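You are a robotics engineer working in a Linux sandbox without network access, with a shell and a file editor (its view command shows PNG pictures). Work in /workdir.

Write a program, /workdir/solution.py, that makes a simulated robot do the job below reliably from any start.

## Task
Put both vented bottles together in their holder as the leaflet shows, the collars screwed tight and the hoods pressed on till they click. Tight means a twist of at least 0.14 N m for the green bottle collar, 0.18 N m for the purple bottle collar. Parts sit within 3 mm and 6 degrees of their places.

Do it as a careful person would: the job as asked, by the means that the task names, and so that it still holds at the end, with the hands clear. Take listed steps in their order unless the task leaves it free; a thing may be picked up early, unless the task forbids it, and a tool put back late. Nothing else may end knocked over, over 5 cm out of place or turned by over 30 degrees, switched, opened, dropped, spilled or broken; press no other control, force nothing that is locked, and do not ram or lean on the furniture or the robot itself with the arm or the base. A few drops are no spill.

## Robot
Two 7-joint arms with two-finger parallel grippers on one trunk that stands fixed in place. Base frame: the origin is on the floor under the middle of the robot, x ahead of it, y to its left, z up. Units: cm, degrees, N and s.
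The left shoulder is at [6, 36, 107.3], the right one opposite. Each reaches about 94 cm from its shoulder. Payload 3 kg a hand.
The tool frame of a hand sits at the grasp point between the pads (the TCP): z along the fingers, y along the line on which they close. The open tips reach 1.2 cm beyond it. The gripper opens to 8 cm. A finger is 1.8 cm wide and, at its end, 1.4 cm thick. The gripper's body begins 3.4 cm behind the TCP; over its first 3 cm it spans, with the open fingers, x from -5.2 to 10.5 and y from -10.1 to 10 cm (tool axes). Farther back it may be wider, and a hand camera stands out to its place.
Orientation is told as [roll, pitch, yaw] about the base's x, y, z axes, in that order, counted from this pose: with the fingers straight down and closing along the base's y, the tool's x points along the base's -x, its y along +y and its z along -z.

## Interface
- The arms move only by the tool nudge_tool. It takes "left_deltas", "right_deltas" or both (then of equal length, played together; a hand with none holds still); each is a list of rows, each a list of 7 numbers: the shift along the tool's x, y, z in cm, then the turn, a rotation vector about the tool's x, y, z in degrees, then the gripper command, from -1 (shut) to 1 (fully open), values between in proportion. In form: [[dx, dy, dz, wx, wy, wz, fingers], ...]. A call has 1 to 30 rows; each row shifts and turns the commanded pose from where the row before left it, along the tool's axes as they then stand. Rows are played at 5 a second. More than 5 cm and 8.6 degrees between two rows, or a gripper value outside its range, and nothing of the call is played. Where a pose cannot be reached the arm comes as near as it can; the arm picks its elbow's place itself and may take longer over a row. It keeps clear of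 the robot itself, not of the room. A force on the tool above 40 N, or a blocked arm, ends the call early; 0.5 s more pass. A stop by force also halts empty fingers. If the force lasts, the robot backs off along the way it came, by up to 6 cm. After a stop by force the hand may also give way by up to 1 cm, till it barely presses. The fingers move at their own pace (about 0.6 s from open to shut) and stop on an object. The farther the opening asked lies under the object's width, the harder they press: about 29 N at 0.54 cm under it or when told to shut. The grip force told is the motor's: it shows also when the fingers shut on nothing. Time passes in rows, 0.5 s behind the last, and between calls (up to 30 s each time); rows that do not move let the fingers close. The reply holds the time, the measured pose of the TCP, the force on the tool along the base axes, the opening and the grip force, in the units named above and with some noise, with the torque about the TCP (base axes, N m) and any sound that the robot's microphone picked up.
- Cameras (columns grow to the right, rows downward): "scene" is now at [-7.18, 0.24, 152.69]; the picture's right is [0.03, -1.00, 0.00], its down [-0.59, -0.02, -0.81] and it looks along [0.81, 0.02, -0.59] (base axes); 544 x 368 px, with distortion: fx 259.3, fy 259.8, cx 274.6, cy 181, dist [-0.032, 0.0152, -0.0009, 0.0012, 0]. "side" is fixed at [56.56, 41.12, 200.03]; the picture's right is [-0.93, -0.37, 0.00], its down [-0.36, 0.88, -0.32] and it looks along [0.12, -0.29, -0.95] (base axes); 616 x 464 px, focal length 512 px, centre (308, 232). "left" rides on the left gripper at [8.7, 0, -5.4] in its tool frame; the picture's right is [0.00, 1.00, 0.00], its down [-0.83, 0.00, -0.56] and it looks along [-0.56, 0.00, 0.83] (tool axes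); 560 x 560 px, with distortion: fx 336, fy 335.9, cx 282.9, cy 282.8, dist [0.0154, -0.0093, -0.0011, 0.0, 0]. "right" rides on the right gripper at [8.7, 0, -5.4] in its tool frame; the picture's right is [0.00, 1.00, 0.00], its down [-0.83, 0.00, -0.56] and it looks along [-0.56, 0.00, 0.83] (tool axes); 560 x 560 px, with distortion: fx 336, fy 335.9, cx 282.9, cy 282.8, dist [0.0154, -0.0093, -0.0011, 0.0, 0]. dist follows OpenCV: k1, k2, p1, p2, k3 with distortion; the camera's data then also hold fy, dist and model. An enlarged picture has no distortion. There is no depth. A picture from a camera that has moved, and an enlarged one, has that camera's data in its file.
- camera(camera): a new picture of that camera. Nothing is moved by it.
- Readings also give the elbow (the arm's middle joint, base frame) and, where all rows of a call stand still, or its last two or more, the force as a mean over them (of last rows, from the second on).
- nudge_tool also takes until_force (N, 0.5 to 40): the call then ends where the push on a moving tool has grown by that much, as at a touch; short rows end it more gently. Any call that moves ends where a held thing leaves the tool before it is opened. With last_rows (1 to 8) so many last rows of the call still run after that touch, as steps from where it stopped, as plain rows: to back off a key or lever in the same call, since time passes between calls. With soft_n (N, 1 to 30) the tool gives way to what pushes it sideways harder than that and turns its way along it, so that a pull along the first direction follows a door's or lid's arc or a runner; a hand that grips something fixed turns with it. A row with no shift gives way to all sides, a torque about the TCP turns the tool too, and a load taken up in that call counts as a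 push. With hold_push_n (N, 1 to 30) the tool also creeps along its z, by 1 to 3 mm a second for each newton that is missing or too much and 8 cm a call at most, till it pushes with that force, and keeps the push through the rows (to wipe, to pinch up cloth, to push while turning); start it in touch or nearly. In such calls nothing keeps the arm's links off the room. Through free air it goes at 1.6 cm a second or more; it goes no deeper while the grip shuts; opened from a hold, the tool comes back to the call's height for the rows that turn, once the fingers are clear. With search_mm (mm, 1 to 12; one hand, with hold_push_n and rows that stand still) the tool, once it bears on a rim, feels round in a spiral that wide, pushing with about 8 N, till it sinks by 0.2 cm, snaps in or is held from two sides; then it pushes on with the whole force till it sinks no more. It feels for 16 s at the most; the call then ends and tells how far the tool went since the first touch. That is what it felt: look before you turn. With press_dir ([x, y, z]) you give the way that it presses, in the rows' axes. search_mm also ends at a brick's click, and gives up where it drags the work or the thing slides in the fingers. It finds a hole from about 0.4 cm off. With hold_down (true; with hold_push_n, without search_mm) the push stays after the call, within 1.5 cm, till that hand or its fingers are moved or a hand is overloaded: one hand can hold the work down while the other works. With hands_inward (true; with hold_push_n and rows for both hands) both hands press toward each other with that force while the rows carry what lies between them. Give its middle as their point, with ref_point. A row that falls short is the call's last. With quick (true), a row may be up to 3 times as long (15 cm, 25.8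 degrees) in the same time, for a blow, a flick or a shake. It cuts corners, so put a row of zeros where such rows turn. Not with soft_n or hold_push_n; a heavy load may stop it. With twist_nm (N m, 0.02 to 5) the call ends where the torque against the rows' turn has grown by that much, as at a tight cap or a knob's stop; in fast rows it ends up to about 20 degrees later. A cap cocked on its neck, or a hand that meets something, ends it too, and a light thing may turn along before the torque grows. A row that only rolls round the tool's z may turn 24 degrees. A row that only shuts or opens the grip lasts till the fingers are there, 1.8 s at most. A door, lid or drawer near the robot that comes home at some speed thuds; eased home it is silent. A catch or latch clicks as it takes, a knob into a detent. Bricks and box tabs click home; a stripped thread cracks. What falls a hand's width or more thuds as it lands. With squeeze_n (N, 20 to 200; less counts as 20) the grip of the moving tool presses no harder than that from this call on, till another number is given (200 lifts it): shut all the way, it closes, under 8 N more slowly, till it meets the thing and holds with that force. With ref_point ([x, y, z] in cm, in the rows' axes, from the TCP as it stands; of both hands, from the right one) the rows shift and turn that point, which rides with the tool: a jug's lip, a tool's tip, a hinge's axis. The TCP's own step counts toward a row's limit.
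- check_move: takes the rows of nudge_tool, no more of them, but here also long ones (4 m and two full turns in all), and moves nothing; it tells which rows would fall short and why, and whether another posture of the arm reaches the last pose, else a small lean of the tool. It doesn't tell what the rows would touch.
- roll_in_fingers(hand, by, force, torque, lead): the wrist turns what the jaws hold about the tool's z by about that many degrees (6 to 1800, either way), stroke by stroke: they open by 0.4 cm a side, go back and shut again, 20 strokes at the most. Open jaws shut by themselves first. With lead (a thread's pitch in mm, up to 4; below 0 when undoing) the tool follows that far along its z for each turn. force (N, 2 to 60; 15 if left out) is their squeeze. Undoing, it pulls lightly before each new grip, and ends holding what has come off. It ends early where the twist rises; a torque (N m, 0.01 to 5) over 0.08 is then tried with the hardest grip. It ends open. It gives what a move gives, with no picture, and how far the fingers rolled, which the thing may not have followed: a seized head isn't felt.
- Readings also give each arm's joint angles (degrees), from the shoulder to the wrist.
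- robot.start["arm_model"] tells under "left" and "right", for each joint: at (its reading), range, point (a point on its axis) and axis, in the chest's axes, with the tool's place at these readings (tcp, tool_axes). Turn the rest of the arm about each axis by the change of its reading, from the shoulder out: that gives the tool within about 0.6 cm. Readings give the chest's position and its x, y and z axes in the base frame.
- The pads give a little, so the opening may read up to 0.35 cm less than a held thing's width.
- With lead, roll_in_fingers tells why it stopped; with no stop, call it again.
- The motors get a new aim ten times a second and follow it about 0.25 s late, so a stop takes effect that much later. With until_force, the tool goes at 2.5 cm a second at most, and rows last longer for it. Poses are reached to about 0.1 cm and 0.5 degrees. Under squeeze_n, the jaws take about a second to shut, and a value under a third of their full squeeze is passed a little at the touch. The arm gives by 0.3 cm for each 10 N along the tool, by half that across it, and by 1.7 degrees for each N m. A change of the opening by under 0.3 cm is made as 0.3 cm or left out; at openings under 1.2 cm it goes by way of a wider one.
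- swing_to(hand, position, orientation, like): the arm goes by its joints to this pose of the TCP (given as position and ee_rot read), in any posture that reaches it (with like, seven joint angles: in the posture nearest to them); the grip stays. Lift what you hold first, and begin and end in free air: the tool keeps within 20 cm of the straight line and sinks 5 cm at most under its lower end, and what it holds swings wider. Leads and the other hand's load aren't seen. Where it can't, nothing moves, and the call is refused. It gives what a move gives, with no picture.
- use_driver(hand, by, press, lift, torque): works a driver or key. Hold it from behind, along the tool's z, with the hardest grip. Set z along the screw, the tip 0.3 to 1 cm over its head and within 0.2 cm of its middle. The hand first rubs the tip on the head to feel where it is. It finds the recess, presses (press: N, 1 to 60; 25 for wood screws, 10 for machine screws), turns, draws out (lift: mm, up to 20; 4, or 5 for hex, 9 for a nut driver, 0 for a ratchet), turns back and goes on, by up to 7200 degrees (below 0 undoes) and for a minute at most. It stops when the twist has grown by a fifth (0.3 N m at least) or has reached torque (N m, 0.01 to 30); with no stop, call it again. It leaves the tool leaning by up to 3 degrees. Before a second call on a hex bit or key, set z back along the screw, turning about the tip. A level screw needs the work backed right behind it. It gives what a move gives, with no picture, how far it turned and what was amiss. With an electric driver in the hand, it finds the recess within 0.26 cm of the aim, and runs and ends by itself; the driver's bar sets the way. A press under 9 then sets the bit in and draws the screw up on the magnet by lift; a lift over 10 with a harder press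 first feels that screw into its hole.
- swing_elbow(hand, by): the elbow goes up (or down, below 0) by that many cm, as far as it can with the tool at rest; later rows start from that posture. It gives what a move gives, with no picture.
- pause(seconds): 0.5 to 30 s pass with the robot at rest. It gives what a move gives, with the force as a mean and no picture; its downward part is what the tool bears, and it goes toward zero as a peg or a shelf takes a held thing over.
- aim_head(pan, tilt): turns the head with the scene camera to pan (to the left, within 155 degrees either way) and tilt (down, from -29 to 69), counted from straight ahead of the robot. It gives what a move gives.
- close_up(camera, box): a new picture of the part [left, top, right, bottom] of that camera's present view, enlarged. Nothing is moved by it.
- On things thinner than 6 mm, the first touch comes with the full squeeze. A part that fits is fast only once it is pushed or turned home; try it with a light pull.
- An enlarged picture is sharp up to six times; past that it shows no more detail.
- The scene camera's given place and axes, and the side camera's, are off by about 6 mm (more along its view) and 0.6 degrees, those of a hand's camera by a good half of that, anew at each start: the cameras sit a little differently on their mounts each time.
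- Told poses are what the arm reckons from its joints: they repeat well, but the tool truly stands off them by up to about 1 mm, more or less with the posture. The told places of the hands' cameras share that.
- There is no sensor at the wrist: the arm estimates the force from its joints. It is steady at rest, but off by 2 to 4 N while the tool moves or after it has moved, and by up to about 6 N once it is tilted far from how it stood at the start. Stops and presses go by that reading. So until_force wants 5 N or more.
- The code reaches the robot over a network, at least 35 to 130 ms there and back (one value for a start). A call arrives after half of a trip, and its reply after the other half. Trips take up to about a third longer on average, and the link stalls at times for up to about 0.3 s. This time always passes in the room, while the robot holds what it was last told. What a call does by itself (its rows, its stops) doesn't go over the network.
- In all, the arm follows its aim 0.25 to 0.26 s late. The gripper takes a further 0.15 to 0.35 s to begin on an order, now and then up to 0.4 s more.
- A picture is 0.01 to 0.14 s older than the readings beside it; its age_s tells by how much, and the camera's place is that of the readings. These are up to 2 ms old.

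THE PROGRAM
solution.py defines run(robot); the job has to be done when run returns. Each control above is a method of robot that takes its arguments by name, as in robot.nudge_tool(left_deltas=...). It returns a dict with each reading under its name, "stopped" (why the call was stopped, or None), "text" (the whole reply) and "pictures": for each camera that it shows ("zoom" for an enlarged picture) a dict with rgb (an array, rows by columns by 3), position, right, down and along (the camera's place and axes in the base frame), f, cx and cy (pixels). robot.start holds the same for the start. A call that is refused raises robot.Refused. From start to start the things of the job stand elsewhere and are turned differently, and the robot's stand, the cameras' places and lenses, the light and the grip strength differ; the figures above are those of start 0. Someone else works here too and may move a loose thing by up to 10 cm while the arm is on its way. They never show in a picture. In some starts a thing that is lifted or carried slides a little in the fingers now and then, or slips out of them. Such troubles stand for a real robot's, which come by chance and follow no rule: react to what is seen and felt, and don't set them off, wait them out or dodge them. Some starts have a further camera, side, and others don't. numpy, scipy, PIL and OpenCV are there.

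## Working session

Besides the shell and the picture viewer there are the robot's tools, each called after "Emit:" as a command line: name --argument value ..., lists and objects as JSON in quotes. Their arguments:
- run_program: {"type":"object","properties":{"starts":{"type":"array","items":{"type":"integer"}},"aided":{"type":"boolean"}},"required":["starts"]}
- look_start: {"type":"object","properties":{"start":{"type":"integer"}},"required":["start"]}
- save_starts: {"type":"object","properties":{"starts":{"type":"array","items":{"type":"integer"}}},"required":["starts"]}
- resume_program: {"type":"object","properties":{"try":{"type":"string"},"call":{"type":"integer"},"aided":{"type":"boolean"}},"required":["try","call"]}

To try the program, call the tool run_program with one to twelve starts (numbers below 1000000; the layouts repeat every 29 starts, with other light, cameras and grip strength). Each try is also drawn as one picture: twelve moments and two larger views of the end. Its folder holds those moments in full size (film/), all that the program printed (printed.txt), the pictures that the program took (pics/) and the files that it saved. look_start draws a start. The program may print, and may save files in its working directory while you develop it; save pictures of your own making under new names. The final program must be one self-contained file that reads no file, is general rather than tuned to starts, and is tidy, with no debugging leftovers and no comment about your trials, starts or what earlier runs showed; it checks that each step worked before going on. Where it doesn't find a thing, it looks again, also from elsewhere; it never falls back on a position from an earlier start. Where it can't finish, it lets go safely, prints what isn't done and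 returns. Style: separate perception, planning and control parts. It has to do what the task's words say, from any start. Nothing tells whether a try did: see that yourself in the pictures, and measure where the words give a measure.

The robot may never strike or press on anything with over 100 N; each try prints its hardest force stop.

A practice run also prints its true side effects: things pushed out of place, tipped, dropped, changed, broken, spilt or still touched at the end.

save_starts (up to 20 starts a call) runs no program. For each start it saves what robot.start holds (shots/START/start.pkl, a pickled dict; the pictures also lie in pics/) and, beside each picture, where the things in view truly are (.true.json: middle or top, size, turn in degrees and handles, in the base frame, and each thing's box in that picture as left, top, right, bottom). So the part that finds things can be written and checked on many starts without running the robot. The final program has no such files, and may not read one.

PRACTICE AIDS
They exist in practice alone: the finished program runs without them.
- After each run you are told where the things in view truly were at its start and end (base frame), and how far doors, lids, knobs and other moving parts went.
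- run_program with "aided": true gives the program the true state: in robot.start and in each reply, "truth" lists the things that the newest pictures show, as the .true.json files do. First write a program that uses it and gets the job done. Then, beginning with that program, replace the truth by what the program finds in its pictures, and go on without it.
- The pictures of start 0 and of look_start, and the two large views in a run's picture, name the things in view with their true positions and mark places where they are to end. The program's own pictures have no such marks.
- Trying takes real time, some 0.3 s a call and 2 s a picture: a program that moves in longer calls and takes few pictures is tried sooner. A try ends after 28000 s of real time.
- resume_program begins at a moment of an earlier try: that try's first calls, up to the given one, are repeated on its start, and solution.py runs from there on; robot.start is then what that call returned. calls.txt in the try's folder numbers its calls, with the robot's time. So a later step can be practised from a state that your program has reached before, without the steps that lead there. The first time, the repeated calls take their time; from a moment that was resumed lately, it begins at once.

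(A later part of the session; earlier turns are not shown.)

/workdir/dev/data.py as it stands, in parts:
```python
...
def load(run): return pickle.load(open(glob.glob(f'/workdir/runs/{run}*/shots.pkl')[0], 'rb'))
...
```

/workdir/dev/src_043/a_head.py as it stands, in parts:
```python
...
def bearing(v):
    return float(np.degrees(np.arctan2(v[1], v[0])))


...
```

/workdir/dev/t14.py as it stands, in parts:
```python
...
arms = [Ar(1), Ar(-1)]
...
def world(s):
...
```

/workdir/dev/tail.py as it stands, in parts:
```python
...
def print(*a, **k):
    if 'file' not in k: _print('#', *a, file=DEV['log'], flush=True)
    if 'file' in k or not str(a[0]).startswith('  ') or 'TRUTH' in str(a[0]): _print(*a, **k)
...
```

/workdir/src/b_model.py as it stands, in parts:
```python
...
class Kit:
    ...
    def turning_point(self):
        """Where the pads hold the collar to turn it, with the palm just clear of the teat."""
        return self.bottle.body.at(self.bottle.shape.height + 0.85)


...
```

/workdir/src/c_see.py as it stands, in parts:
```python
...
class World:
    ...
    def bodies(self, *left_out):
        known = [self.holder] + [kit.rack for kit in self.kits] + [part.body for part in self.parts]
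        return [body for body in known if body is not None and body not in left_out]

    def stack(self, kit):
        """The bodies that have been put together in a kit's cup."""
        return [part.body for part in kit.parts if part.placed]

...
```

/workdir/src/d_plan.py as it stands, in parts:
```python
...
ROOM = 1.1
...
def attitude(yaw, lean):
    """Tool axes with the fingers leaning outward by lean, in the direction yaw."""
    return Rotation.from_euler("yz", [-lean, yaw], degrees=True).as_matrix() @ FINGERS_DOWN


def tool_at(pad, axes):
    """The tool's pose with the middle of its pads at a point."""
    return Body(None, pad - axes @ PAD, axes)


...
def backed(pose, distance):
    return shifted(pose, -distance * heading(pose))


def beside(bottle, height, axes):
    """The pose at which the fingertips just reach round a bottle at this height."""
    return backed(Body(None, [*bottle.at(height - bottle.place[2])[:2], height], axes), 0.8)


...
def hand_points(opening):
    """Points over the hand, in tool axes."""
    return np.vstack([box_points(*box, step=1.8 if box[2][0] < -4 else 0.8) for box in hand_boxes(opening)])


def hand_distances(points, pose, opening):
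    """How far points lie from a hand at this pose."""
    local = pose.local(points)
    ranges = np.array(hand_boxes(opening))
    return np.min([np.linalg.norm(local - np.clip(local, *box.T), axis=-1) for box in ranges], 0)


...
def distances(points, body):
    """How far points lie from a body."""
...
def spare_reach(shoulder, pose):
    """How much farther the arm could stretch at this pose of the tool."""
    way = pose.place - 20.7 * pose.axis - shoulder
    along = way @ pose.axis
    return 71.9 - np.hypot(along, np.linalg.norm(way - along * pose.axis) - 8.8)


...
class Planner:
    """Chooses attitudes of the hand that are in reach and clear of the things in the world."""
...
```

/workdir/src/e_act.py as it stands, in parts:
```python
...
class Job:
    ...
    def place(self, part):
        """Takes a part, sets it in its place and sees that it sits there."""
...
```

```bash
cd /workdir && for r in 023 024 025 026 027 028; do echo "== $r"; cut -c1-260 runs/${r}_*/printed.txt | head -14; done; head -c 2500 dev/x1.py; echo; head -c 2500 dev/x2.py; python - <<'E'
import pickle
s=pickle.load(open('/workdir/shots/0/start.pkl','rb'))
for k,v in s['arm_model']['left'].items(): print(k,v)
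for k,v in s['arm_model']['right'].items(): print(k,v)
E
```

```text
== 023
start hand 20 rel 273 bottle -159 Fz 2 Tz -0.15 | 
push hand 20 rel 273 bottle -159 Fz 7 Tz -0.15 |  hand 15 rel 270 bottle -161 Fz 7 Tz -0.04 |  hand 10 rel 270 bottle -166 Fz 8 Tz 0.00 |  hand 5 rel 268 bottle -169 Fz 5 Tz 0.16 |  hand 0 rel 267 bottle -173 Fz 7 Tz 0.19 | 
push hand 0 rel 267 bottle -173 Fz 14 Tz 0.10 |  hand -5 rel 267 bottle -177 Fz 14 Tz 0.07 |  hand -10 rel 267 bottle 179 Fz 16 Tz 0.29 |  hand -15 rel 266 bottle 175 Fz 12 Tz 0.16 |  hand -20 rel 267 bottle 171 Fz 11 Tz 0.24 | 
push hand -20 rel 267 bottle 171 Fz 22 Tz -0.17 |  hand -25 rel 267 bottle 168 Fz 15 Tz 0.03 |  hand -30 rel 265 bottle 165 Fz 22 Tz 0.23 |  hand -35 rel 265 bottle 161 Fz 19 Tz 0.09 |  hand -40 rel 265 bottle 156 Fz 18 Tz 0.17 | 
up hand -40 rel 266 bottle 155 Fz 2 Tz 0.01 |  hand -44 rel 266 bottle 151 Fz 2 Tz 0.00 |  hand -48 rel 265 bottle 148 Fz 1 Tz 0.16 | 
== 024
push 0 F0 -2.2 T0 -0.04 F [-1. -1. -0.  1.  1.  0. -0. -1.] T [-0.01 -0.07 -0.07 -0.01 -0.11 -0.12 -0.07 -0.02] mean -0.060 z 103.35 ['84/-141', '85/-147', '85/-152', '85/-157', '85/-162', '84/-166', '85/-172', '84/-177', '85/178']
push 6 F0 -0.3 T0 0.03 F [6. 5. 9. 6. 8. 6. 6. 6.] T [-0.04 -0.02 -0.07 -0.03 -0.07 -0.03 -0.06 -0.05] mean -0.046 z 103.29 ['84/174', '83/171', '82/166', '82/162', '82/157', '80/154', '79/149', '80/144', '80/139']
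push 12 F0 -0.7 T0 -0.1 F [11. 10. 16. 10. 15. 11. 13. 11.] T [-0.03  0.01  0.06  0.08 -0.04 -0.05 -0.06 -0.02] mean -0.006 z 103.24 ['80/138', '80/133', '80/128', '80/123', '80/118', '80/113', '80/108', '79/103', '80/97']
push 18 F0 -1.3 T0 -0.19 F [14. 18. 19. 21. 16. 15. 22. 14.] T [-0.02  0.06 -0.04  0.03 -0.02 -0.02  0.06 -0.01] mean 0.005 z 103.34 ['80/96', '81/91', '80/87', '79/83', '78/79', '76/76', '76/71', '76/66', '75/62']
push 24 F0 -1.9 T0 -0.05 F [18. 23. 22. 22. 22. 20. 23. 23.] T [-0.04  0.01  0.02 -0.03  0.07  0.04  0.13  0.11] mean 0.039 z 102.73 ['75/60', '75/58', '76/53', '75/49', '75/44', '75/40', '75/35', '74/31', '73/27']
== 025
   TRUTH 7 short vented bottle [74.4, -2.5, 97.1] -> [74.3, -2.6, 105.8] tilt 0 yaw -138->-137
   TRUTH 7 narrow vent tube [74.4, -2.6, 99.5] -> [74.2, -2.6, 108.2] tilt 0 yaw 168->168
   TRUTH 7 narrow latex teat [74.4, -2.5, 104.5] -> [74.2, -2.6, 113.2] tilt 0 yaw 174->174
   TRUTH 7 purple bottle collar [74.5, -2.5, 102.2] -> [74.2, -2.6, 111.0] tilt 0 yaw -53->-53
Traceback (most recent call last):
  File "solution.py", line 1527, in run
    arm.go(Body(None, [c[0], c[1], 118], attitude(70, 0)), Body(None, [66, -2, 122], attitude(70, 0)), within=0.1)
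    ~~~~~~^^^^^^^^^^^^^^^^^^^^^^^^^^^^^^^^^^^^^^^^^^^^^^^^^^^^^^^^^^^^^^^^^^^^^^^^^^^^^^^^^^^^^^^^^^^^^^^^^^^^^^^^
  File "solution.py", line 1103, in go
    stopped = self.move(*poses, **options)
== 026
   TRUTH 7 short vented bottle [74.4, -2.5, 97.1] -> [57.9, -4.2, 115.8] tilt 0 yaw -138->-138
   TRUTH 7 narrow vent tube [74.4, -2.6, 99.5] -> [57.8, -4.2, 118.2] tilt 0 yaw 168->168
   TRUTH 7 narrow latex teat [74.4, -2.5, 104.5] -> [57.8, -4.2, 123.2] tilt 0 yaw 174->174
   TRUTH 7 purple bottle collar [74.5, -2.5, 102.2] -> [57.9, -4.2, 121.0] tilt 0 yaw -53->-53
[ 58.   -4.1 115.8] 84/-137
hold 4.45 29.7
68 84/-138 0.61 -0.50 | 64 84/-138 0.58 -0.48 | 61 84/-138 0.59 -0.45 | 58 84/-138 0.37 -0.31 | 55 84/-138 0.30 -0.34 | 52 85/-138 0.13 -0.19 | 49 84/-138 0.29 -0.33 | 47 84/-138 0.47 -0.47 | 44 85/-139 0.65 -0.72 | 40 84/-138 0.54 -0.46 | 37 84/-138 0.39 -0.2
== 027
   TRUTH 5 short vented bottle [74.4, -2.5, 97.1] -> [57.9, -4.0, 115.8] tilt 1 yaw -138->-138
   TRUTH 5 narrow vent tube [74.4, -2.5, 99.5] -> [57.8, -4.1, 118.2] tilt 1 yaw 168->168
   TRUTH 5 narrow latex teat [74.4, -2.5, 104.5] -> [57.9, -4.1, 123.2] tilt 1 yaw 173->173
   TRUTH 5 purple bottle collar [74.5, -2.5, 102.2] -> [57.9, -4.1, 121.0] tilt 1 yaw -54->-54
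[ 57.9  -4.  115.8] 84/-138
hold 4.47 30.5

undo: 72 85/-137 F-1 -0.64 0.44 | 76 84/-136 F-2 -0.75 0.53 | 79 84/-136 F-1 -0.66 0.40 | 82 84/-136 F-1 -0.58 0.31 | 85 85/-137 F-1 -0.52 0.25 | 88 85/-137 F-1 -0.35 0.15 | 91 85/-137 F-1 -0.34 0.03 | 94 86/-137 F-0 -0.46 0.16 | 
redo: 92 85/-138 F-1 0.20 -0.46 | 90 85/-139 F-1 0.57 -0.71 | 87 85/-140 F-2 0.55 -0.72 | 84 85/-139 F-3 0.36 -0.57 | 81 85/-139 F-1 0.39 -0.34 | 77 85/-139 F-2 0.27 -0.28 | 74 85/-139 F1 0.19 -0.18 | 71 85/-139 F-0 0.32 -0.24 | 69 85/-139 F-1 0.49 -0.46 | 66 
push6: 56 85/-139 F5 0.35 -0.29 | 54 85/-139 F3 0.19 -0.18 | 50 84/-139 F6 0.10 -0.04 | 47 83/-139 F3 0.27 -0.39 | 45 83/-139 F4 0.44 -0.57 | 42 82/-140 F5 0.57 -0.60 | 39 81/-140 F6 0.48 -0.58 | 36 80/-140 F5 0.47 -0.64 | 
push14: 32 80/-140 F11 0.35 -0.41 | 29 78/-139 F14 0.12 -0.25 | 26 78/-139 F12 0.17 -0.35 | 23 78/-139 F13 0.06 -0.23 | 20 78/-139 F12 0.11 -0.16 | 18 78/-140 F12 0.37 -0.48 | 15 77/-141 F11 0.66 -0.67 | 12 76/-142 F12 0.78 -0.77 | 
== 028
   TRUTH 5 short vented bottle [74.3, -2.5, 97.1] -> [58.1, -4.0, 115.7] tilt 0 yaw -61->-61
   TRUTH 5 narrow vent tube [74.3, -2.5, 99.5] -> [58.1, -4.0, 118.1] tilt 0 yaw -121->-121
   TRUTH 5 narrow latex teat [74.3, -2.5, 104.5] -> [58.1, -4.0, 123.1] tilt 0 yaw -110->-110
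   TRUTH 5 purple bottle collar [74.3, -2.5, 102.3] -> [58.1, -4.0, 120.9] tilt 0 yaw 142->142
[ 58.1  -4.  115.6] 202 t311
hold 4.3 27.0

undo: 73 206 t311 F-3 -0.04 -0.03 | 76 209 t311 F-2 -0.09 0.01 | 79 212 t311 F-1 -0.02 -0.04 | 
redo: 76 209 t311 F-0 0.00 0.01 | 73 206 t311 F-1 -0.09 0.01 | 70 203 t311 F-1 -0.10 -0.02 | 
far: 60 193 t311 F-2 0.00 0.03 | 50 183 t311 F-0 -0.07 0.07 | 40 173 t311 F-2 -0.08 0.03 | 30 163 t311 F-2 -0.01 0.04 | 20 153 t311 F-2 -0.07 -0.09 | 10 143 t311 F-1 -0.07 0.06 | 0 133 t310 F-4 0.08 -0.18 | -10 123 t310 F-2 0.16 -0.34 | -20 113 t310 F-3 -0.03 
near: 67 110 t310 F-1 -0.01 0.07 | 64 107 t309 F-1 -0.02 0.03 | 61 104 t309 F-1 0.02 -0.03 | 58 101 t309 F-1 0.09 0.06 | 55 98 t309 F-0 0.04 0.11 | 52 95 t309 F-1 0.06 0.06 | 49 92 t309 F-1 0.09 0.07 | 46 89 t309 F-0 0.05 0.01 | 43 86 t309 F-1 0.13 0.05 | 40 8
undo: 25 68 t309 F1 -0.18 0.13 | 28 71 t309 F0 -0.13 0.16 | 31 74 t309 F-1 -0.09 0.23 | 33 77 t309 F-1 -0.11 0.18 | 37 80 t309 F-1 -0.13 0.25 | 40 83 t309 F-1 -0.11 0.25 | pushed [-0.8 -2.6  3.6]

undo pushed: 42 86 t310 F5 -0.13 0.31 | 46 89 t310 F4 -0.10 0.17 | 49 92 t310 F5 -0.08 0.25 | 51 95 t310 F5 -0.05 0.19 | 55 98 t310 F4 -0.12 0.19 | 57 101 t310 F5 -0.11 0.14 | pulled [-0.1 -0.9 -4.7]

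def run(robot):
    Z = [0]*6
    def step(w, n=1, **o):
        r = robot.nudge_tool(right_deltas=[Z + [w/4-1]]*n, **o)
        t = [t for t in r.get('truth') or [] if t['name']=='narrow latex teat']
        return '%.1f:%.2f/%.1f%s' % (r['time_s'], r['right_grip_width'], r['right_gripper_force'], '!' if r['stopped'] else '')
    for sq, ws in ((200, (2.0,)), (200, (2.15,)), (200, (1.8,)), (20, (2.15,)), (20, (2.5, 2.15)), (20, (2.0,)), (20, (1.7,)), (20, (0,)), (200, (0,))):
        out = []
        for w in ws: out.append(step(w, squeeze_n=sq))
        for k in range(4): out.append(step(w))
        _print(sq, ws, *out)
        if w == 0: cv2.imwrite('sq%d.png' % sq, robot.camera(camera='right')['pictures']['right']['rgb'][::-1, ::-1, ::-1])
        step(3.4); step(3.4)


def run(robot):
    robot = Spy(robot)
    side = 'right' if robot.start['right_gripper_force'] > 5 else 'left'
    class A(Arm):
        def __init__(s): s.robot, s.side, s.readings, s.fingers, s.load = robot, side, robot.start, -1.0, None
    arm = A(); col = 'purple' if side == 'right' else 'green'
    class Col: hold = 0; body = Body(None, arm.pose.world(PAD))
    job = Job.__new__(Job)
    def show(tag):
        T = DEV['truth']; c, b = T[TRUE_NAMES[col+' collar']]['yaw'], T[TRUE_NAMES[col+' bottle']]['yaw']
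        _print('%s hand %.0f rel %g bottle %g Fz %.0f Tz %.2f' % (tag, arm.reading('ee_rot')[2], (c-b) % 360, b, arm.reading('wrist_force')[2], arm.reading('ft_torque')[2]), end=' | ')
    robot.camera(camera=side); show('start')
    for push in (12, 20, 30):
        job.stroke(arm, Col, 0, 1, push=push); show('\npush')
        for k in range(4):
            job.stroke(arm, Col, 5, 2); show('')
    arm.move(shifted(arm.pose, 0.8*UP), step=0.2); show('\nup')
    job.stroke(arm, Col, 4, 2); show('')
    job.stroke(arm, Col, 4, 2); show('')
at [10.74, -3.22, 6.49, 91.69, 0.38, 91.46, 17.1]
range [[-164.0, 164.0], [-99.0, 99.0], [-164.0, 164.0], [6.0, 174.0], [-164.0, 164.0], [-33.0, 179.0], [-209.0, 119.0]]
point [[6.0, 36.0, 0.0], [6.0, 36.0, 0.0], [4.26, 36.33, 31.55], [12.12, 33.89, 32.01], [48.56, 22.53, 41.27], [48.56, 22.53, 41.27], [56.98, 19.92, 30.58]]
axis [[0.0, 0.0, -1.0], [0.1864, 0.9825, 0.0], [0.0552, -0.0105, -0.9984], [0.2961, 0.9551, 0.0064], [-0.9548, 0.2962, -0.0265], [0.2963, 0.9551, -0.0003], [-0.0008, 0.0006, 1.0]]
slides [False, False, False, False, False, False, False]
tcp [56.98, 19.91, 20.58]
tool_axes [[-1.0, 0.0024, -0.0008], [0.0024, 1.0, -0.0006], [0.0008, -0.0006, -1.0]]
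at [6.48, -17.19, 10.11, 114.84, 2.99, 82.13, 15.71]
range [[-164.0, 164.0], [-99.0, 99.0], [-164.0, 164.0], [6.0, 174.0], [-164.0, 164.0], [-33.0, 179.0], [-209.0, 119.0]]
point [[6.0, -36.0, 0.0], [6.0, -36.0, 0.0], [-3.28, -37.05, 30.19], [4.27, -34.74, 32.59], [41.85, -23.71, 35.48], [41.85, -23.71, 35.48], [50.32, -21.32, 24.77]]
axis [[0.0, 0.0, 1.0], [-0.1128, 0.9936, 0.0], [-0.2937, -0.0333, 0.9553], [-0.2776, 0.9593, -0.0519], [0.9534, 0.2685, -0.1373], [-0.2711, 0.9626, -0.0002], [-0.0002, -0.0003, -1.0]]
slides [False, False, False, False, False, False, False]
tcp [50.32, -21.33, 14.77]
tool_axes [[-1.0, -0.0003, 0.0002], [-0.0003, 1.0, -0.0003], [-0.0002, -0.0003, -1.0]]
```

```bash
cd /workdir; for s in 0 1 2 5 6 10; do echo "== $s"; cut -c1-420 runs/045_start$s/printed.txt; grep -E "^#  +(push|pull|undo)" runs/045_start$s/trace.txt; done; echo; cut -c1-700 runs/043_start5/printed.txt; cut -c1-500 runs/041_start5/printed.txt; cut -c1-500 runs/040_start5/printed.txt
```

```text
== 0
variant 0
plan right 30 turn 65 75 0.0
LOCK green 528.0 76:-0.7 151:-0.8 225:-0.9 301:-0.9 375:-1.1 451:-1.1 525:-1.1 528:-1.1
   push F7 531 0.15 | 533 0.15 | 536 0.21 | 539 0.24 | 540 0.77
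   pull F-2 540 0.38
   undo F2 538 -0.18 | 535 -0.20 | 532 -0.16 | 529 -0.07 | 526 -0.21 | 523 -0.15 | 520 -0.13 | 516 -0.06 | 513 -0.07 | 511 -0.03 | 508 -0.05 | 505 -0.11 | 501 -0.08 | 499 0.04
calls 158 pics 26 real 463 cpu 27
== 1
variant 0
plan right 5 turn 40 70 0.0
LOCK green 539.0 70:-0.7 140:-0.8 210:-0.8 280:-1.0 350:-1.1 421:-1.1 490:-1.1 539:-1.2
   push F5 540 0.94
   pull F-1 540 0.99
   undo F1 538 0.26 | 535 0.16 | 532 0.19 | 529 0.07 | 525 0.10 | 521 0.22 | 518 0.25 | 515 0.32 | 512 0.26 | 509 0.30 | 506 0.29 | 503 0.27 | 500 0.28 | 497 0.33
calls 169 pics 26 real 519 cpu 29
== 2
variant 0
plan right 30 turn 65 75 0.0
LOCK green 541.0 75:-0.7 151:-0.9 226:-1.0 301:-1.0 377:-1.1 452:-1.2 526:-1.2 541:-1.2
   push F3 541 0.85
   pull F-7 540 0.85
   undo F-1 539 -0.11 | 535 -0.16 | 532 -0.12 | 529 -0.15 | 526 -0.15 | 523 -0.08 | 520 -0.02 | 517 -0.04 | 514 0.02 | 511 -0.04 | 508 0.04 | 505 0.10 | 502 0.01 | 499 0.05
calls 191 pics 26 real 566 cpu 30
== 5
variant 1
plan right 30 turn 65 75 0.0
LOCK green 547.0 74:-0.8 150:-0.8 225:-1.0 300:-1.0 376:-1.1 451:-1.2 526:-1.2 547:-1.2
   push F7 547 0.12 | 547 -0.01 | 547 0.21 | 547 0.44
   pull F-4 547 0.18 | 547 0.00 | 546 0.23 | 547 0.52
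   undo F2 543 -0.23 | 540 -0.20 | 537 -0.21 | 534 -0.20 | 531 -0.18 | 529 -0.41 | 525 -0.40 | 522 -0.38 | 519 -0.17 | 516 -0.17 | 513 -0.23 | 510 -0.22 | 507 -0.20 | 504 -0.21
calls 173 pics 32 real 591 cpu 30
== 6
variant 2
plan right -10 turn 5 50 0.0
LOCK green 609.0 50:-0.7 100:-0.7 151:-0.8 201:-0.8 251:-0.9 301:-0.9 351:-1.0 401:-1.0 451:-1.0 502:-1.1 551:-1.1 601:-1.2 609:-1.2
   push F6 612 0.27 | 615 0.26 | 618 0.24 | 621 0.27 | 624 0.19 | 627 0.24 | 630 0.18 | 633 0.17 | 636 0.23 | 639 0.15 | 642 0.15 | 645 0.14 | 648 0.19 | 651 0.15
   pull F-6 650 0.47
   undo F1 651 -0.28 | 651 -0.19 | 650 -0.33 | 650 -0.32 | 650 -0.43 | 649 -0.40 | 648 -0.61
calls 211 pics 39 real 731 cpu 31
== 10
variant 2
plan right 30 turn 65 75 0.0
LOCK green 537.0 76:-0.7 151:-0.8 226:-0.9 301:-0.9 376:-1.0 451:-1.0 526:-1.1 537:-1.1
   push F4 539 0.12 | 542 0.09 | 546 0.14 | 549 0.17 | 552 0.20 | 555 0.21 | 558 0.19 | 561 0.18 | 563 0.16 | 566 0.14 | 569 0.11 | 570 0.71
   pull F-9 570 0.47
   undo F2 567 0.14 | 564 0.16 | 561 0.20 | 558 0.15 | 555 0.12 | 552 0.18 | 549 0.15 | 546 0.12 | 543 0.07 | 540 0.02 | 537 -0.01 | 534 0.23 | 531 0.24 | 528 0.23
calls 200 pics 39 real 650 cpu 31

165.0
neutral ['65 0.17', '65 0.34']
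side x ['F[-0. -1.  2.]', '102 0.32']
side y ['105 0.20', '105 0.30']
push ['96 0.03', '95 0.22']
pull ['F[-0.  0.  4.]', '97 0.32']
neutral ['F[-0.  0.  2.]', '100 0.31']
calls 197 pics 0 real 808 cpu 2
first r73 te284 z-1.3/0.1 F-0 -0.05 0.07 | r63 te283 z-1.4/0.0 F-2 -0.19 0.14 STOP | r63 te284 z-1.4/0.0 F-2 -0.02 -0.09 | r63 te283 z-1.4/0.0 F-2 0.20 -0.28 | r65 te284 z-1.2/0.1 F-3 -0.31 0.16 STOP | r66 te284 z-1.2/0.1 F-3 0.08 -0.20 | r66 te284 z-1.2/0.1 F-2 0.15 -0.22 | r65 te283 z-1.2/0.2 F-1 -0.29 0.33 STOP | r65 te283 z-1.2/0.2 F-1 0.20 -0.07 | r65 te283 z-1.2/0.2 F-1 0.28 -0.11 | r65 te283 z-1.2/0.1 F-0 -0.30 0.36 STOP | r65 te284 z-1.2/0.1 F-1 0.10 0.03 | r65 te283 z-1.2/0.1 F-1 0.23 -
undo: r65 te283 z-1.2/0.2 F-1 -0.48 0.41 | r65 te283 z-1.2/0.2 F0 -0.32 0.17 | r66 te284 z-1.2/0.2 F-0 -0.42 0.54 | r66 te284 z-1.2/0.2 F-1 -0.27 0.09 | r66 te284 z-1.2/0.2 F-2 -0.33 0.34 | r66 te284 z-1.3/0.1 F-1 -0.35 0.37 | r66 te284 z-1.3/0.0 F0 -0.39 0.59 | r66 te283 z-1.4/0.0 F-1 -0.30 0.43 | r66 te283 z-1.4/0.0 F-0 -0.31 0.44 | r66 te284 z-1.4/0.0 F-1 -0.31 0.44 | r66 te284 z-1.4/0.0 F-1 -0.28 0.54 | r66 te284 z-1.4/0.0 F-0 -0.25 0.45
fast r66 te284 z-1.4/0.0 F-1 -0.19 0.36 STOP | r67 te284 z-1.4/0.0 F-1 0.22 -0.12 | r66 te284 z-1.4/0.0 F-1 0.30 -0.21 | r67 te284 z-1.4/0.0 F-2 -0.29 0.37 STOP | r66 te284 z-1.4/0.0 F-2 0.18 -0.07 | r67 te284 z-1.4/0.0 F-2 0.22 -0.16 | r66 te284 z-1.3/0.1 F-0 -0.32 0.27 STOP | r66 te284 z-1.3/0.0 F-1 -0.02 -0.15 | r66 te284 z-1.3/0.0 F-1 0.17 -0.30 | r66 te284 z-1.3/0.1 F-0 -0.29 0.21 STOP | r66 te284 z-1.3/0.0 F-0 0.09 -0.12 | r66 te284 z-1.3/0.0 F-1 0.22 -0.28 | r66 te284 z-1.3/0.1 F-1 -0.17 
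undo: r67 te284 z-1.3/0.1 F-1 -0.39 0.58 | r66 te284 z-1.3/0.1 F-1 -0.25 0.18 | r66 te284 z-1.3/0.1 F-1 -0.42 0.45 | r67 te284 z-1.3/0.1 F-2 -0.12 0.14 | r66 te284 z-1.3/0.1 F-2 -0.41 0.47 | r67 te284 z-1.3/0.1 F-2 -0.10 0.24 | r67 te284 z-1.4/0.0 F-0 -0.48 0.47 | r67 te285 z-1.4/0.0 F-1 -0.14 0.07 | r67 te284 z-1.3/0.1 F-1 -0.55 0.40 | r67 te285 z-1.4/0.0 F0 -0.30 0.18 | r68 te285 z-1.4/0.0 F-2 -0.35 0.46 | r67 te285 z-1.4/0.0 F-0 -0.36 0.42
trips r67 te285 z-1.3/0.1 F-2 -0.18 0.37 STOP | r68 te285 z-1.4/0.0 F0 0.18 -0.04 | r67 te285 z-1.4/0.0 F-1 0.28 -0.17 | r67 te285 z-1.4/0.0 F-1 -0.30 0.50 STOP | r67 te285 z-1.4/0.0 F-2 0.14 0.06 | r67 te285 z-1.4/0.0 F-3 0.31 -0.12 | r67 te284 z-1.4/0.0 F-1 -0.28 0.34 STOP | r67 te285 z-1.4/0.0 F-1 0.20 -0.20 | r67 te284 z-1.4/0.0 F-1 0.28 -0.39
undo: r67 te285 z-1.4/0.0 F-1 -0.39 0.42 | r67 te285 z-1.4/0.0 F-1 -0.23 0.42 | r68 te285 z-1.4/0.0 F-1 -0.29 0.50 | r67 te285 z-1.4/0.0 F0 -0.23 0.34 | r68 te285 z-1.4/0.0 F-2 -0.31 0.53 | r68 te285 z-1.4/0.0 F0 -0.36 0.40 | r68 te285 z-1.4/0.0 F0 -0.40 0.56 | r68 te285 z-1.4/0.0 F-1 -0.21 0.23 | r68 te285 z-1.4/0.0 F-2 -0.34 0.45 | r68 te285 z-1.4/0.0 F-0 -0.26 0.28 | r68 te285 z-1.4/0.0 F-1 -0.41 0.40 | r68 te285 z-1.4/0.0 F-2 -0.15 0.31
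plain r67 te284 z-1.4/0.0 F-1 0.23 0.00 | r67 te285 z-1.4/0.0 F1 0.16 -0.06 | r68 te285 z-1.4/0.0 F-1 0.14 -0.06 | r68 te285 z-1.4/0.0 F-1 0.11 -0.02 | r67 te285 z-1.4/0.0 F0 0.09 -0.08 | r68 te286 z-1.4/0.0 F-2 0.14 -0.17 | r68 te285 z-1.4/0.0 F-1 0.14 -0.15 | r68 te285 z-1.4/0.0 F-2 0.15 -0.27
calls 237 pics 0 real 745 cpu 1
h17 r102 te285 z-1.3/5.2/0.0 F-1 0.08 -0.01
on: h16 r101 te284 z-1.3/5.2/0.0 F-0 0.08 -0.04 | h14 r100 te284 z-1.3/5.2/0.0 F-1 0.01 -0.10 | h12 r98 te284 z-1.3/5.2/0.0 F-1 0.01 -0.09 | h11 r97 te284 z-1.3/5.2/0.0 F-1 0.00 0.00 | h9 r95 te284 z-1.3/5.1/0.0 F-0 0.01 0.05
undo: h12 r98 te284 z-1.3/5.1/0.0 F0 -0.12 0.09 | h14 r100 te284 z-1.3/5.1/0.0 F0 -0.05 0.04 | h17 r103 te284 z-1.3/5.1/0.0 F-0 -0.12 0.12 | h19 r105 te285 z-1.3/5.1/0.0 F1 -0.16 0.09 | h22 r108 te285 z-1.3/5.1/0.0 F0 -0.09 -0.02 | h25 r110 te285 z-1.3/5.2/0.0 F-2 -0.08 -0.04 | h27 r112 te285 z-1.3/5.2/0.0 F-2 -0.15 -0.03 | h30 r115 te285 z-1.3/5.2/0.1 F-0 -0.09 0.00 | h32 r117 te285 z-1.3/5.2/0.1 F-1 -0.15 0.00 | h34 r120 te285 z-1.3/5.2/0.1 F-1 -0.15 -0.03
on: h31 r117 te285 z-1.3/5.2/0.1 F-0 -0.10 -0.13 | h28 r114 te285 z-1.3/5.2/0.1 F-0 -0.11 -0.11 | h26 r111 te285 z-1.3/5.2/0.1 F1 -0.06 -0.14 | h23 r108 te285 z-1.3/5.2/0.1 F-1 0.10 -0.15 | h20 r104 te285 z-1.3/5.2/0.1 F-1 0.08 -0.12 | h17 r101 te285 z-1.3/5.2/0.0 F-1 0.03 -0.10 | h14 r99 te285 z-1.3/5.1/0.0 F-0 0.00 -0.10 | h11 r96 te285 z-1.3/5.1/0.0 F0 0.03 -0.07 | h8 r93 te285 z-1.3/5.1/0.0 F-1 0.02 -0.05 | h5 r90 te285 z-1.3/5.1/0.0 F-1 0.11 0.07
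calls 27 pics 0 real 84 cpu 1
```

```bash
cd /workdir && for s in 0 6 10; do echo "== $s"; grep -E "^#  +stroke" runs/045_start$s/trace.txt | cut -c12-80; done; tail -42 runs/045_start6/trace.txt | cut -c1-150
```

```text
== 0
 75.0 of 75.0 [-0.03  0.05] [-2.3 -2.8  0.2] False
 75.0 of 75.0 [ 0.02 -0.02] [-1.8 -1.4  0.5] True
 1.5 of 63.5 [-0.03 -0.04] [-1.6 -1.5  0.5] False
 1.5 of 62.0 [ 0.04 -0.02] [-1.8 -1.7  0.4] False
 1.5 of 60.6 [-0.   -0.05] [-1.9 -1.5  0.6] False
 1.5 of 58.9 [-0.04 -0.07] [-1.7 -1.4  0.5] False
 57.6 of 57.6 [0.03 0.01] [-2.  -2.9  0.2] False
 75.0 of 75.0 [0.   0.17] [-1.4 -2.6  0.2] False
 75.0 of 75.0 [0.03 0.04] [-1.7 -1.  -0.9] True
 1.5 of 20.6 [-0.03  0.06] [-2.  -1.2 -0.7] False
 1.5 of 19.1 [0.02 0.07] [-1.9 -1.2 -0.6] False
 1.5 of 17.8 [0.09 0.1 ] [-1.9 -1.3 -0.8] False
 1.5 of 16.0 [0.13 0.05] [-1.8 -1.  -0.7] False
 14.6 of 14.6 [0.06 0.05] [-1.7 -0.7 -0.6] False
 75.0 of 75.0 [-0.03 -0.16] [-1.5 -2.7 -0.9] False
 75.0 of 75.0 [-0.05  0.07] [-2.1 -1.3  0. ] False
 75.0 of 75.0 [0.16 0.01] [-1.6 -1.5 -1.1] True
 1.5 of 50.6 [0.1  0.01] [-1.7 -1.3 -1. ] False
 1.5 of 49.5 [-0.   -0.01] [-1.8 -1.1 -1.1] False
 1.5 of 48.0 [0.13 0.01] [-1.8 -1.1 -1.2] False
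 1.5 of 46.3 [ 0.12 -0.  ] [-1.9 -1.  -0.9] False
 44.8 of 44.8 [ 0.08 -0.11] [-2.  -1.4 -1.4] False
 75.0 of 75.0 [ 0.02 -0.06] [-2.  -1.3 -1.3] True
 1.5 of 72.6 [ 0.36 -0.25] [-1.7 -1.  -1.6] False
== 6
 50.0 of 50.0 [-0.17  0.04] [ 0.7  3.6 -0.4] False
 50.0 of 50.0 [-0.09  0.15] [3.2 2.9 0.3] False
 50.0 of 50.0 [-0.1  -0.13] [ 3.7  2.5 -0.6] False
 50.0 of 50.0 [-0.13 -0.13] [5.  1.1 1.1] False
 50.0 of 50.0 [-0.03  0.05] [2.6 4.7 0.8] False
 50.0 of 50.0 [-0.14  0.01] [ 2.5  5.1 -0.1] False
 50.0 of 50.0 [-0.2  -0.17] [3.3 5.  0.4] False
 50.0 of 50.0 [-0.09  0.26] [ 4.6  4.6 -0.1] False
 50.0 of 50.0 [ 0.   -0.12] [3.7 2.6 1.3] False
 50.0 of 50.0 [0.   0.04] [5.  4.7 1.2] False
 50.0 of 50.0 [-0.06  0.13] [ 4.9  2.9 -0.3] False
 50.0 of 50.0 [-0.02 -0.12] [3.5 2.3 1.1] False
 50.0 of 50.0 [-0.21  0.31] [0.4 3.9 1. ] True
 1.5 of 39.1 [ 0.07 -0.02] [1.4 4.6 1.2] False
 1.5 of 38.5 [ 0.26 -0.06] [1.  4.3 1.1] False
 1.5 of 37.0 [ 0.13 -0.02] [1.2 3.9 1.1] False
 1.5 of 35.4 [ 0.1  -0.01] [0.6 3.6 1.3] False
 1.5 of 33.9 [ 0.1  -0.01] [3.7 3.7 1.1] False
 1.5 of 32.6 [ 0.21 -0.2 ] [2.2 4.1 1.1] False
 1.5 of 31.0 [ 0.35 -0.24] [2.2 4.6 0.5] False
== 10
 75.0 of 75.0 [-0.   0.1] [-0.5 -1.9  1.9] False
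 75.0 of 75.0 [0.13 0.18] [ 0.1 -0.9  1.1] True
 1.5 of 24.7 [0.14 0.12] [-0.8 -0.6  0.3] False
 1.5 of 23.3 [0.15 0.09] [-0.8 -0.5  0. ] False
 1.5 of 22.0 [0.12 0.11] [-0.8 -0.7  0.1] False
 1.5 of 20.5 [0.08 0.13] [-1.  -0.7  0.1] False
 18.7 of 18.7 [0.2  0.12] [-0.6 -0.6  0.1] False
 75.0 of 75.0 [0.04 0.14] [ 1.7 -2.  -0.1] False
 75.0 of 75.0 [-0.01 -0.27] [ 1.  -1.2 -0.3] False
 75.0 of 75.0 [-0.02 -0.25] [0.1 1.2 0.9] False
 75.0 of 75.0 [-0.05  0.23] [ 0.5  0.8 -0.3] False
 75.0 of 75.0 [0.03 0.01] [ 0.8 -0.7 -0.7] False
 75.0 of 75.0 [0.01 0.05] [-0.4  0.  -0.7] True
 1.5 of 65.5 [ 0.38 -0.24] [ 0.   0.7 -1.2] False
173 l 1 {'squeeze_n': 40} [78.78, 7.41, 106.37] [ -0. -10.  -5.] F [-0.7, -1.9, 0.8] Tz 0.06 w 5.28 34.5 
174 l 3  [78.78, 7.39, 106.37] [ -0. -10.  -5.] F [0.0, -2.4, 4.5] Tz 0.11 w 5.28 35.1 
175 l 3  [78.77, 7.39, 106.37] [ -0. -10.  -8.] F [-1.3, -2.7, 4.5] Tz 0.19 w 5.28 34.9 
176 l 3  [78.76, 7.38, 106.37] [ -0. -10. -11.] F [0.3, -2.5, 4.1] Tz 0.16 w 5.28 35.2 
177 l 3  [78.76, 7.36, 106.39] [ -0. -10. -14.] F [-0.1, -0.7, 4.7] Tz 0.12 w 5.28 35.1 
178 l 3  [78.72, 7.39, 106.4] [ -0. -10. -17.] F [0.3, -2.4, 4.0] Tz 0.16 w 5.28 34.9 
179 l 3  [78.75, 7.37, 106.39] [ -0. -10. -20.] F [-0.6, -3.5, 4.9] Tz 0.16 w 5.28 34.8 
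180 l 3  [78.71, 7.37, 106.39] [ -0. -10. -23.] F [0.0, -2.8, 5.4] Tz 0.14 w 5.28 34.3 
181 l 3  [78.72, 7.39, 106.36] [ -0. -10. -26.] F [0.2, -3.5, 5.0] Tz -0.01 w 5.28 35.1 
182 l 3  [78.77, 7.35, 106.36] [ -0. -10. -29.] F [-0.3, -3.1, 3.3] Tz 0.08 w 5.28 34.7 
183 l 3  [78.73, 7.36, 106.35] [ -0. -10. -32.] F [0.9, -3.8, 4.1] Tz 0.23 w 5.28 34.3 
184 l 3  [78.72, 7.36, 106.35] [ -0. -10. -35.] F [-1.7, -3.7, 5.0] Tz 0.12 w 5.28 34.9 
185 l 3  [78.72, 7.35, 106.34] [ -0. -10. -38.] F [-0.3, -4.4, 4.5] Tz 0.14 w 5.28 34.4 
186 l 3  [78.73, 7.34, 106.34] [ -0. -10. -41.] F [-1.3, -1.6, 5.6] Tz 0.01 w 5.28 34.8 
187 l 3  [78.75, 7.32, 106.35] [ -0. -10. -44.] F [-0.8, -2.7, 5.2] Tz 0.16 w 5.28 34.7 
188 l 3  [78.73, 7.33, 106.35] [ -0. -10. -47.] F [0.0, -3.6, 5.1] Tz 0.06 w 5.28 34.8 
189 l 1  [78.73, 7.33, 106.33] [ -0. -10. -47.] F [1.2, -1.4, -0.7] Tz 0.0 w 6.5 0.2 
190 l 6  [78.78, 7.48, 106.11] [  0. -10.  -5.] F [0.1, -2.0, -0.8] Tz 0.15 w 6.5 0.2 
191 l 1  [78.79, 7.43, 106.33] [ -0. -10.  -5.] F [-1.0, -0.9, -1.4] Tz 0.06 w 6.5 0.2 
192 l 1 {'squeeze_n': 40} [78.8, 7.42, 106.32] [ -0. -10.  -5.] F [-0.6, -0.8, -1.2] Tz 0.0 w 5.28 35.3 
193 l 3  [78.78, 7.4, 106.4] [ -0. -10.  -5.] F [-1.3, -0.5, -4.0] Tz 0.1 w 5.28 35.4 
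194 l 3  [78.75, 7.38, 106.42] [ -0. -10.  -7.] F [-0.8, -2.0, -3.2] Tz 0.35 w 5.25 34.5 
195 l 1  [78.77, 7.38, 106.36] [ -0. -10.  -7.] F [-0.5, -2.3, 0.4] Tz 0.12 w 6.47 0.0 
196 l 4  [78.72, 7.52, 106.6] [  0. -10. -36.] F [1.0, -0.9, -0.2] Tz 0.06 w 6.47 0.1 
197 l 1  [78.76, 7.39, 106.3] [  0. -10. -35.] F [0.4, -0.9, 1.0] Tz 0.19 w 6.47 0.1 
198 l 1 {'squeeze_n': 40} [78.75, 7.36, 106.3] [  0. -10. -35.] F [0.5, -1.4, 1.0] Tz 0.27 w 5.21 35.0 
199 l 3  [78.75, 7.36, 106.31] [  0. -10. -35.] F [0.5, -1.4, 0.8] Tz 0.12 w 5.21 34.7 
200 l 3  [78.74, 7.37, 106.3] [  0. -10. -32.] F [-0.8, -0.5, 0.3] Tz -0.28 w 5.21 35.0 
201 l 3  [78.71, 7.37, 106.3] [  0. -10. -30.] F [0.0, -0.2, -0.2] Tz -0.22 w 5.21 35.3 
202 l 3  [78.72, 7.39, 106.3] [  0. -10. -27.] F [-0.5, -0.8, 0.7] Tz -0.38 w 5.21 35.1 
203 l 3  [78.76, 7.41, 106.3] [  0. -10. -24.] F [1.6, -0.1, 0.2] Tz -0.46 w 5.21 35.1 
204 l 3  [78.77, 7.4, 106.3] [  0. -10. -21.] F [1.7, -1.2, 0.4] Tz -0.49 w 5.21 34.7 
205 l 3  [78.75, 7.4, 106.3] [  0. -10. -18.] F [-0.5, -0.1, 1.0] Tz -0.51 w 5.21 34.7 
206 l 3  [78.71, 7.4, 106.3] [  0. -10. -15.] F [0.1, 0.2, 0.1] Tz -0.73 w 5.21 34.9 
207 r 1  [77.81, 7.6, 100.74] [ -0. -74. -10.] F [2.2, 1.5, -1.2] Tz -0.15 w 7.89 0.1 
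208 r 27  [48.31, -37.98, 118.05] [  0. -15.   0.] F [-0.2, 1.5, 0.9] Tz -0.13 w 7.89 0.1 
209 l 1  [78.74, 7.38, 106.31] [  0. -10. -14.] F [-1.0, -0.9, 0.6] Tz 0.08 w 6.53 0.2 
210 l 2  [78.74, 7.4, 109.32] [  0. -10. -14.] F [0.2, -0.6, -0.4] Tz 0.05 w 6.53 0.0 
211 camera {'camera': 'left'}
     see_stack True err [ 0.08 -0.    0.01] tilt 0.8/0 q 0.73 0.0s
     see_seated green collar [0.12 0.15 0.71] err [0.06 0.01 0.11] tilt 0.1/0 yaw -161 bottle -104 z 104.1 q 0.87 0.1s
#    seated green collar aside 0.12 high 0.15 tilt 0.7
```

```bash
cd /workdir && cat > dev/t20.py <<'E'
exec(open('/workdir/dev/t14.py').read().split("if __name__")[0])
for a, sg in zip(arms, (1, -1)): a.sign = sg
for s in [int(x) for x in sys.argv[1:]]:
    w, h = world(s); P = Planner(w); kit = w.kits[0]; collar = kit.collar; bottle = kit.bottle.body
    hand = hand_points(collar.width + ROOM); obst = w.bodies(*w.stack(kit)); res = {}
    hp = hand_points(2*(bottle.shape.radius+ROOM))
    holds = []
    for lean, z in ((74, 9.2), (69, 8.4), (65, 7.6), (60, 6.7), (55, 5.8)):
        for yaw in range(-30, 121, 5):
            pose = beside(bottle, 91 + z, attitude(yaw, lean))
            pts = np.array([backed(pose, b).world(hp) for b in (0, 3, 7, 11)])
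            room = min([pts[..., 2].min() - 91] + [distances(pts, b).min() for b in w.bodies()])
            if room > 0.3: holds.append((yaw, lean, pose, room))
    for steady, turner in (arms, arms[::-1]):
        d = bearing(bottle.place - turner.shoulder)
        for roll in (0, 180):
            for tl in (0, 3, 6, 9, 12, 16, 20, 25):
                ys = np.arange(-100, 111, 5)
                poses = [tool_at(kit.turning_point(), attitude(y + roll, -tl if roll else tl)) for y in ys]
                pts = np.array([p.world(hand) for p in poses])
                r0 = np.min([distances(pts, b) for b in obst], (0, 2))
                reach = np.array([spare_reach(turner.shoulder, p) for p in poses])
                j7 = turner.sign * (ys - turner.sign*roll - d)
                ok = (r0 > 0.3) & (reach > 0.5) & (j7 < 112) & (j7 > -205)
                if not ok.any(): continue
                for yaw, lean, pose, r1 in holds:
                    if steady.sign * (yaw - bearing(bottle.place - steady.shoulder)) > 57 or spare_reach(steady.shoulder, pose) < 1: continue
                    room = np.zeros(len(ys)); room[ok] = hand_distances(pts[ok], pose, 4.6).min(1)
                    for n in (3, 5):
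                        m = np.min([room[i:len(ys)-n+i] for i in range(n+1)], 0); i = m.argmax()
                        key = (steady.side, roll, n*5)
                        if m[i] > res.get(key, (0.2,))[0]: res[key] = (m[i], '%d/%d r%.1f t%d/%d' % (yaw, lean, r1, ys[i+n], tl))
    print(s, np.round(bottle.place[:2], 1), h['yaw'], ' | '.join('%s roll%d %d°: %.1f %s' % (*k, *v) for k, v in res.items()), flush=True)
E
(python dev/t20.py 0 3 4 6 &  python dev/t20.py 1 7 9 12 5 10; wait)
```

```text
0 [77.2 -2.9] -65.0 
1 [77.4 -2.5] -85.0 L roll0 15°: 0.2 15/74 r0.7 t45/3 | L roll0 25°: 0.2 25/74 r0.7 t55/3 | L roll180 15°: 1.1 25/60 r0.5 t40/6 | L roll180 25°: 0.7 25/65 r0.7 t50/6
3 [80.2 -3.5] -74.0 
4 [78.4 -0.5] -87.0 L roll180 15°: 1.0 25/60 r0.5 t40/9 | L roll180 25°: 0.6 25/60 r0.5 t50/9 | R roll0 15°: 0.3 90/60 r0.3 t-50/20 | R roll180 15°: 0.4 10/60 r0.5 t35/16
6 [78.5 -2.9] -91.0 L roll180 15°: 1.2 25/60 r0.5 t35/6 | L roll180 25°: 0.9 25/60 r0.5 t45/6 | R roll0 15°: 0.3 95/69 r0.4 t-50/25
7 [75.4 -0.8] -103.0 L roll0 15°: 0.8 20/74 r0.7 t30/0 | L roll0 25°: 0.6 10/69 r0.8 t35/0 | L roll180 15°: 1.4 20/65 r0.7 t30/0 | L roll180 25°: 1.2 20/65 r0.7 t35/0 | R roll0 15°: 1.6 105/60 r0.3 t-65/25 | R roll0 25°: 1.2 105/60 r0.3 t-55/20 | R roll180 15°: 1.3 30/60 r0.5 t35/3 | R roll180 25°: 1.1 30/60 r0.5 t40/3
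9 [77.8 -2.3] -99.0 L roll0 15°: 0.2 5/74 r0.7 t35/3 | L roll0 25°: 0.2 10/74 r0.7 t40/3 | L roll180 15°: 1.3 25/60 r0.5 t30/3 | L roll180 25°: 1.1 25/60 r0.5 t40/3 | R roll0 15°: 1.0 95/60 r0.3 t-60/25 | R roll0 25°: 0.5 95/60 r0.3 t-50/16 | R roll180 15°: 0.4 35/60 r0.5 t25/16
12 [76.4 -3. ] -87.0 L roll0 15°: 0.6 20/69 r0.8 t45/0 | L roll0 25°: 0.5 25/65 r0.7 t55/0 | L roll180 15°: 1.1 25/60 r0.5 t40/3 | L roll180 25°: 0.8 25/69 r0.8 t50/3 | R roll0 15°: 0.3 90/60 r0.3 t-50/20 | R roll180 15°: 0.4 10/60 r0.5 t35/16
5 [74.2 -2.3] -92.0 L roll0 15°: 0.6 20/69 r0.8 t40/0 | L roll0 25°: 0.6 25/69 r0.8 t50/0 | L roll180 15°: 1.3 25/60 r0.5 t35/3 | L roll180 25°: 1.0 25/65 r0.7 t45/3 | R roll0 15°: 1.2 105/60 r0.3 t-55/20 | R roll0 25°: 0.7 105/60 r0.3 t-45/20 | R roll180 15°: 1.3 30/60 r0.5 t35/3 | R roll180 25°: 1.1 35/60 r0.5 t45/3
10 [71.1 -6.2] -92.0 L roll0 15°: 0.6 20/69 r0.8 t40/0 | L roll0 25°: 0.5 20/65 r0.7 t50/0 | L roll180 15°: 1.1 20/60 r0.5 t35/3 | L roll180 25°: 0.8 20/69 r0.8 t45/3 | R roll0 15°: 1.4 110/60 r0.3 t-55/20 | R roll0 25°: 1.0 110/60 r0.3 t-45/20 | R roll180 15°: 1.4 55/65 r0.7 t60/0 | R roll180 25°: 1.2 40/65 r0.7 t55/0
```

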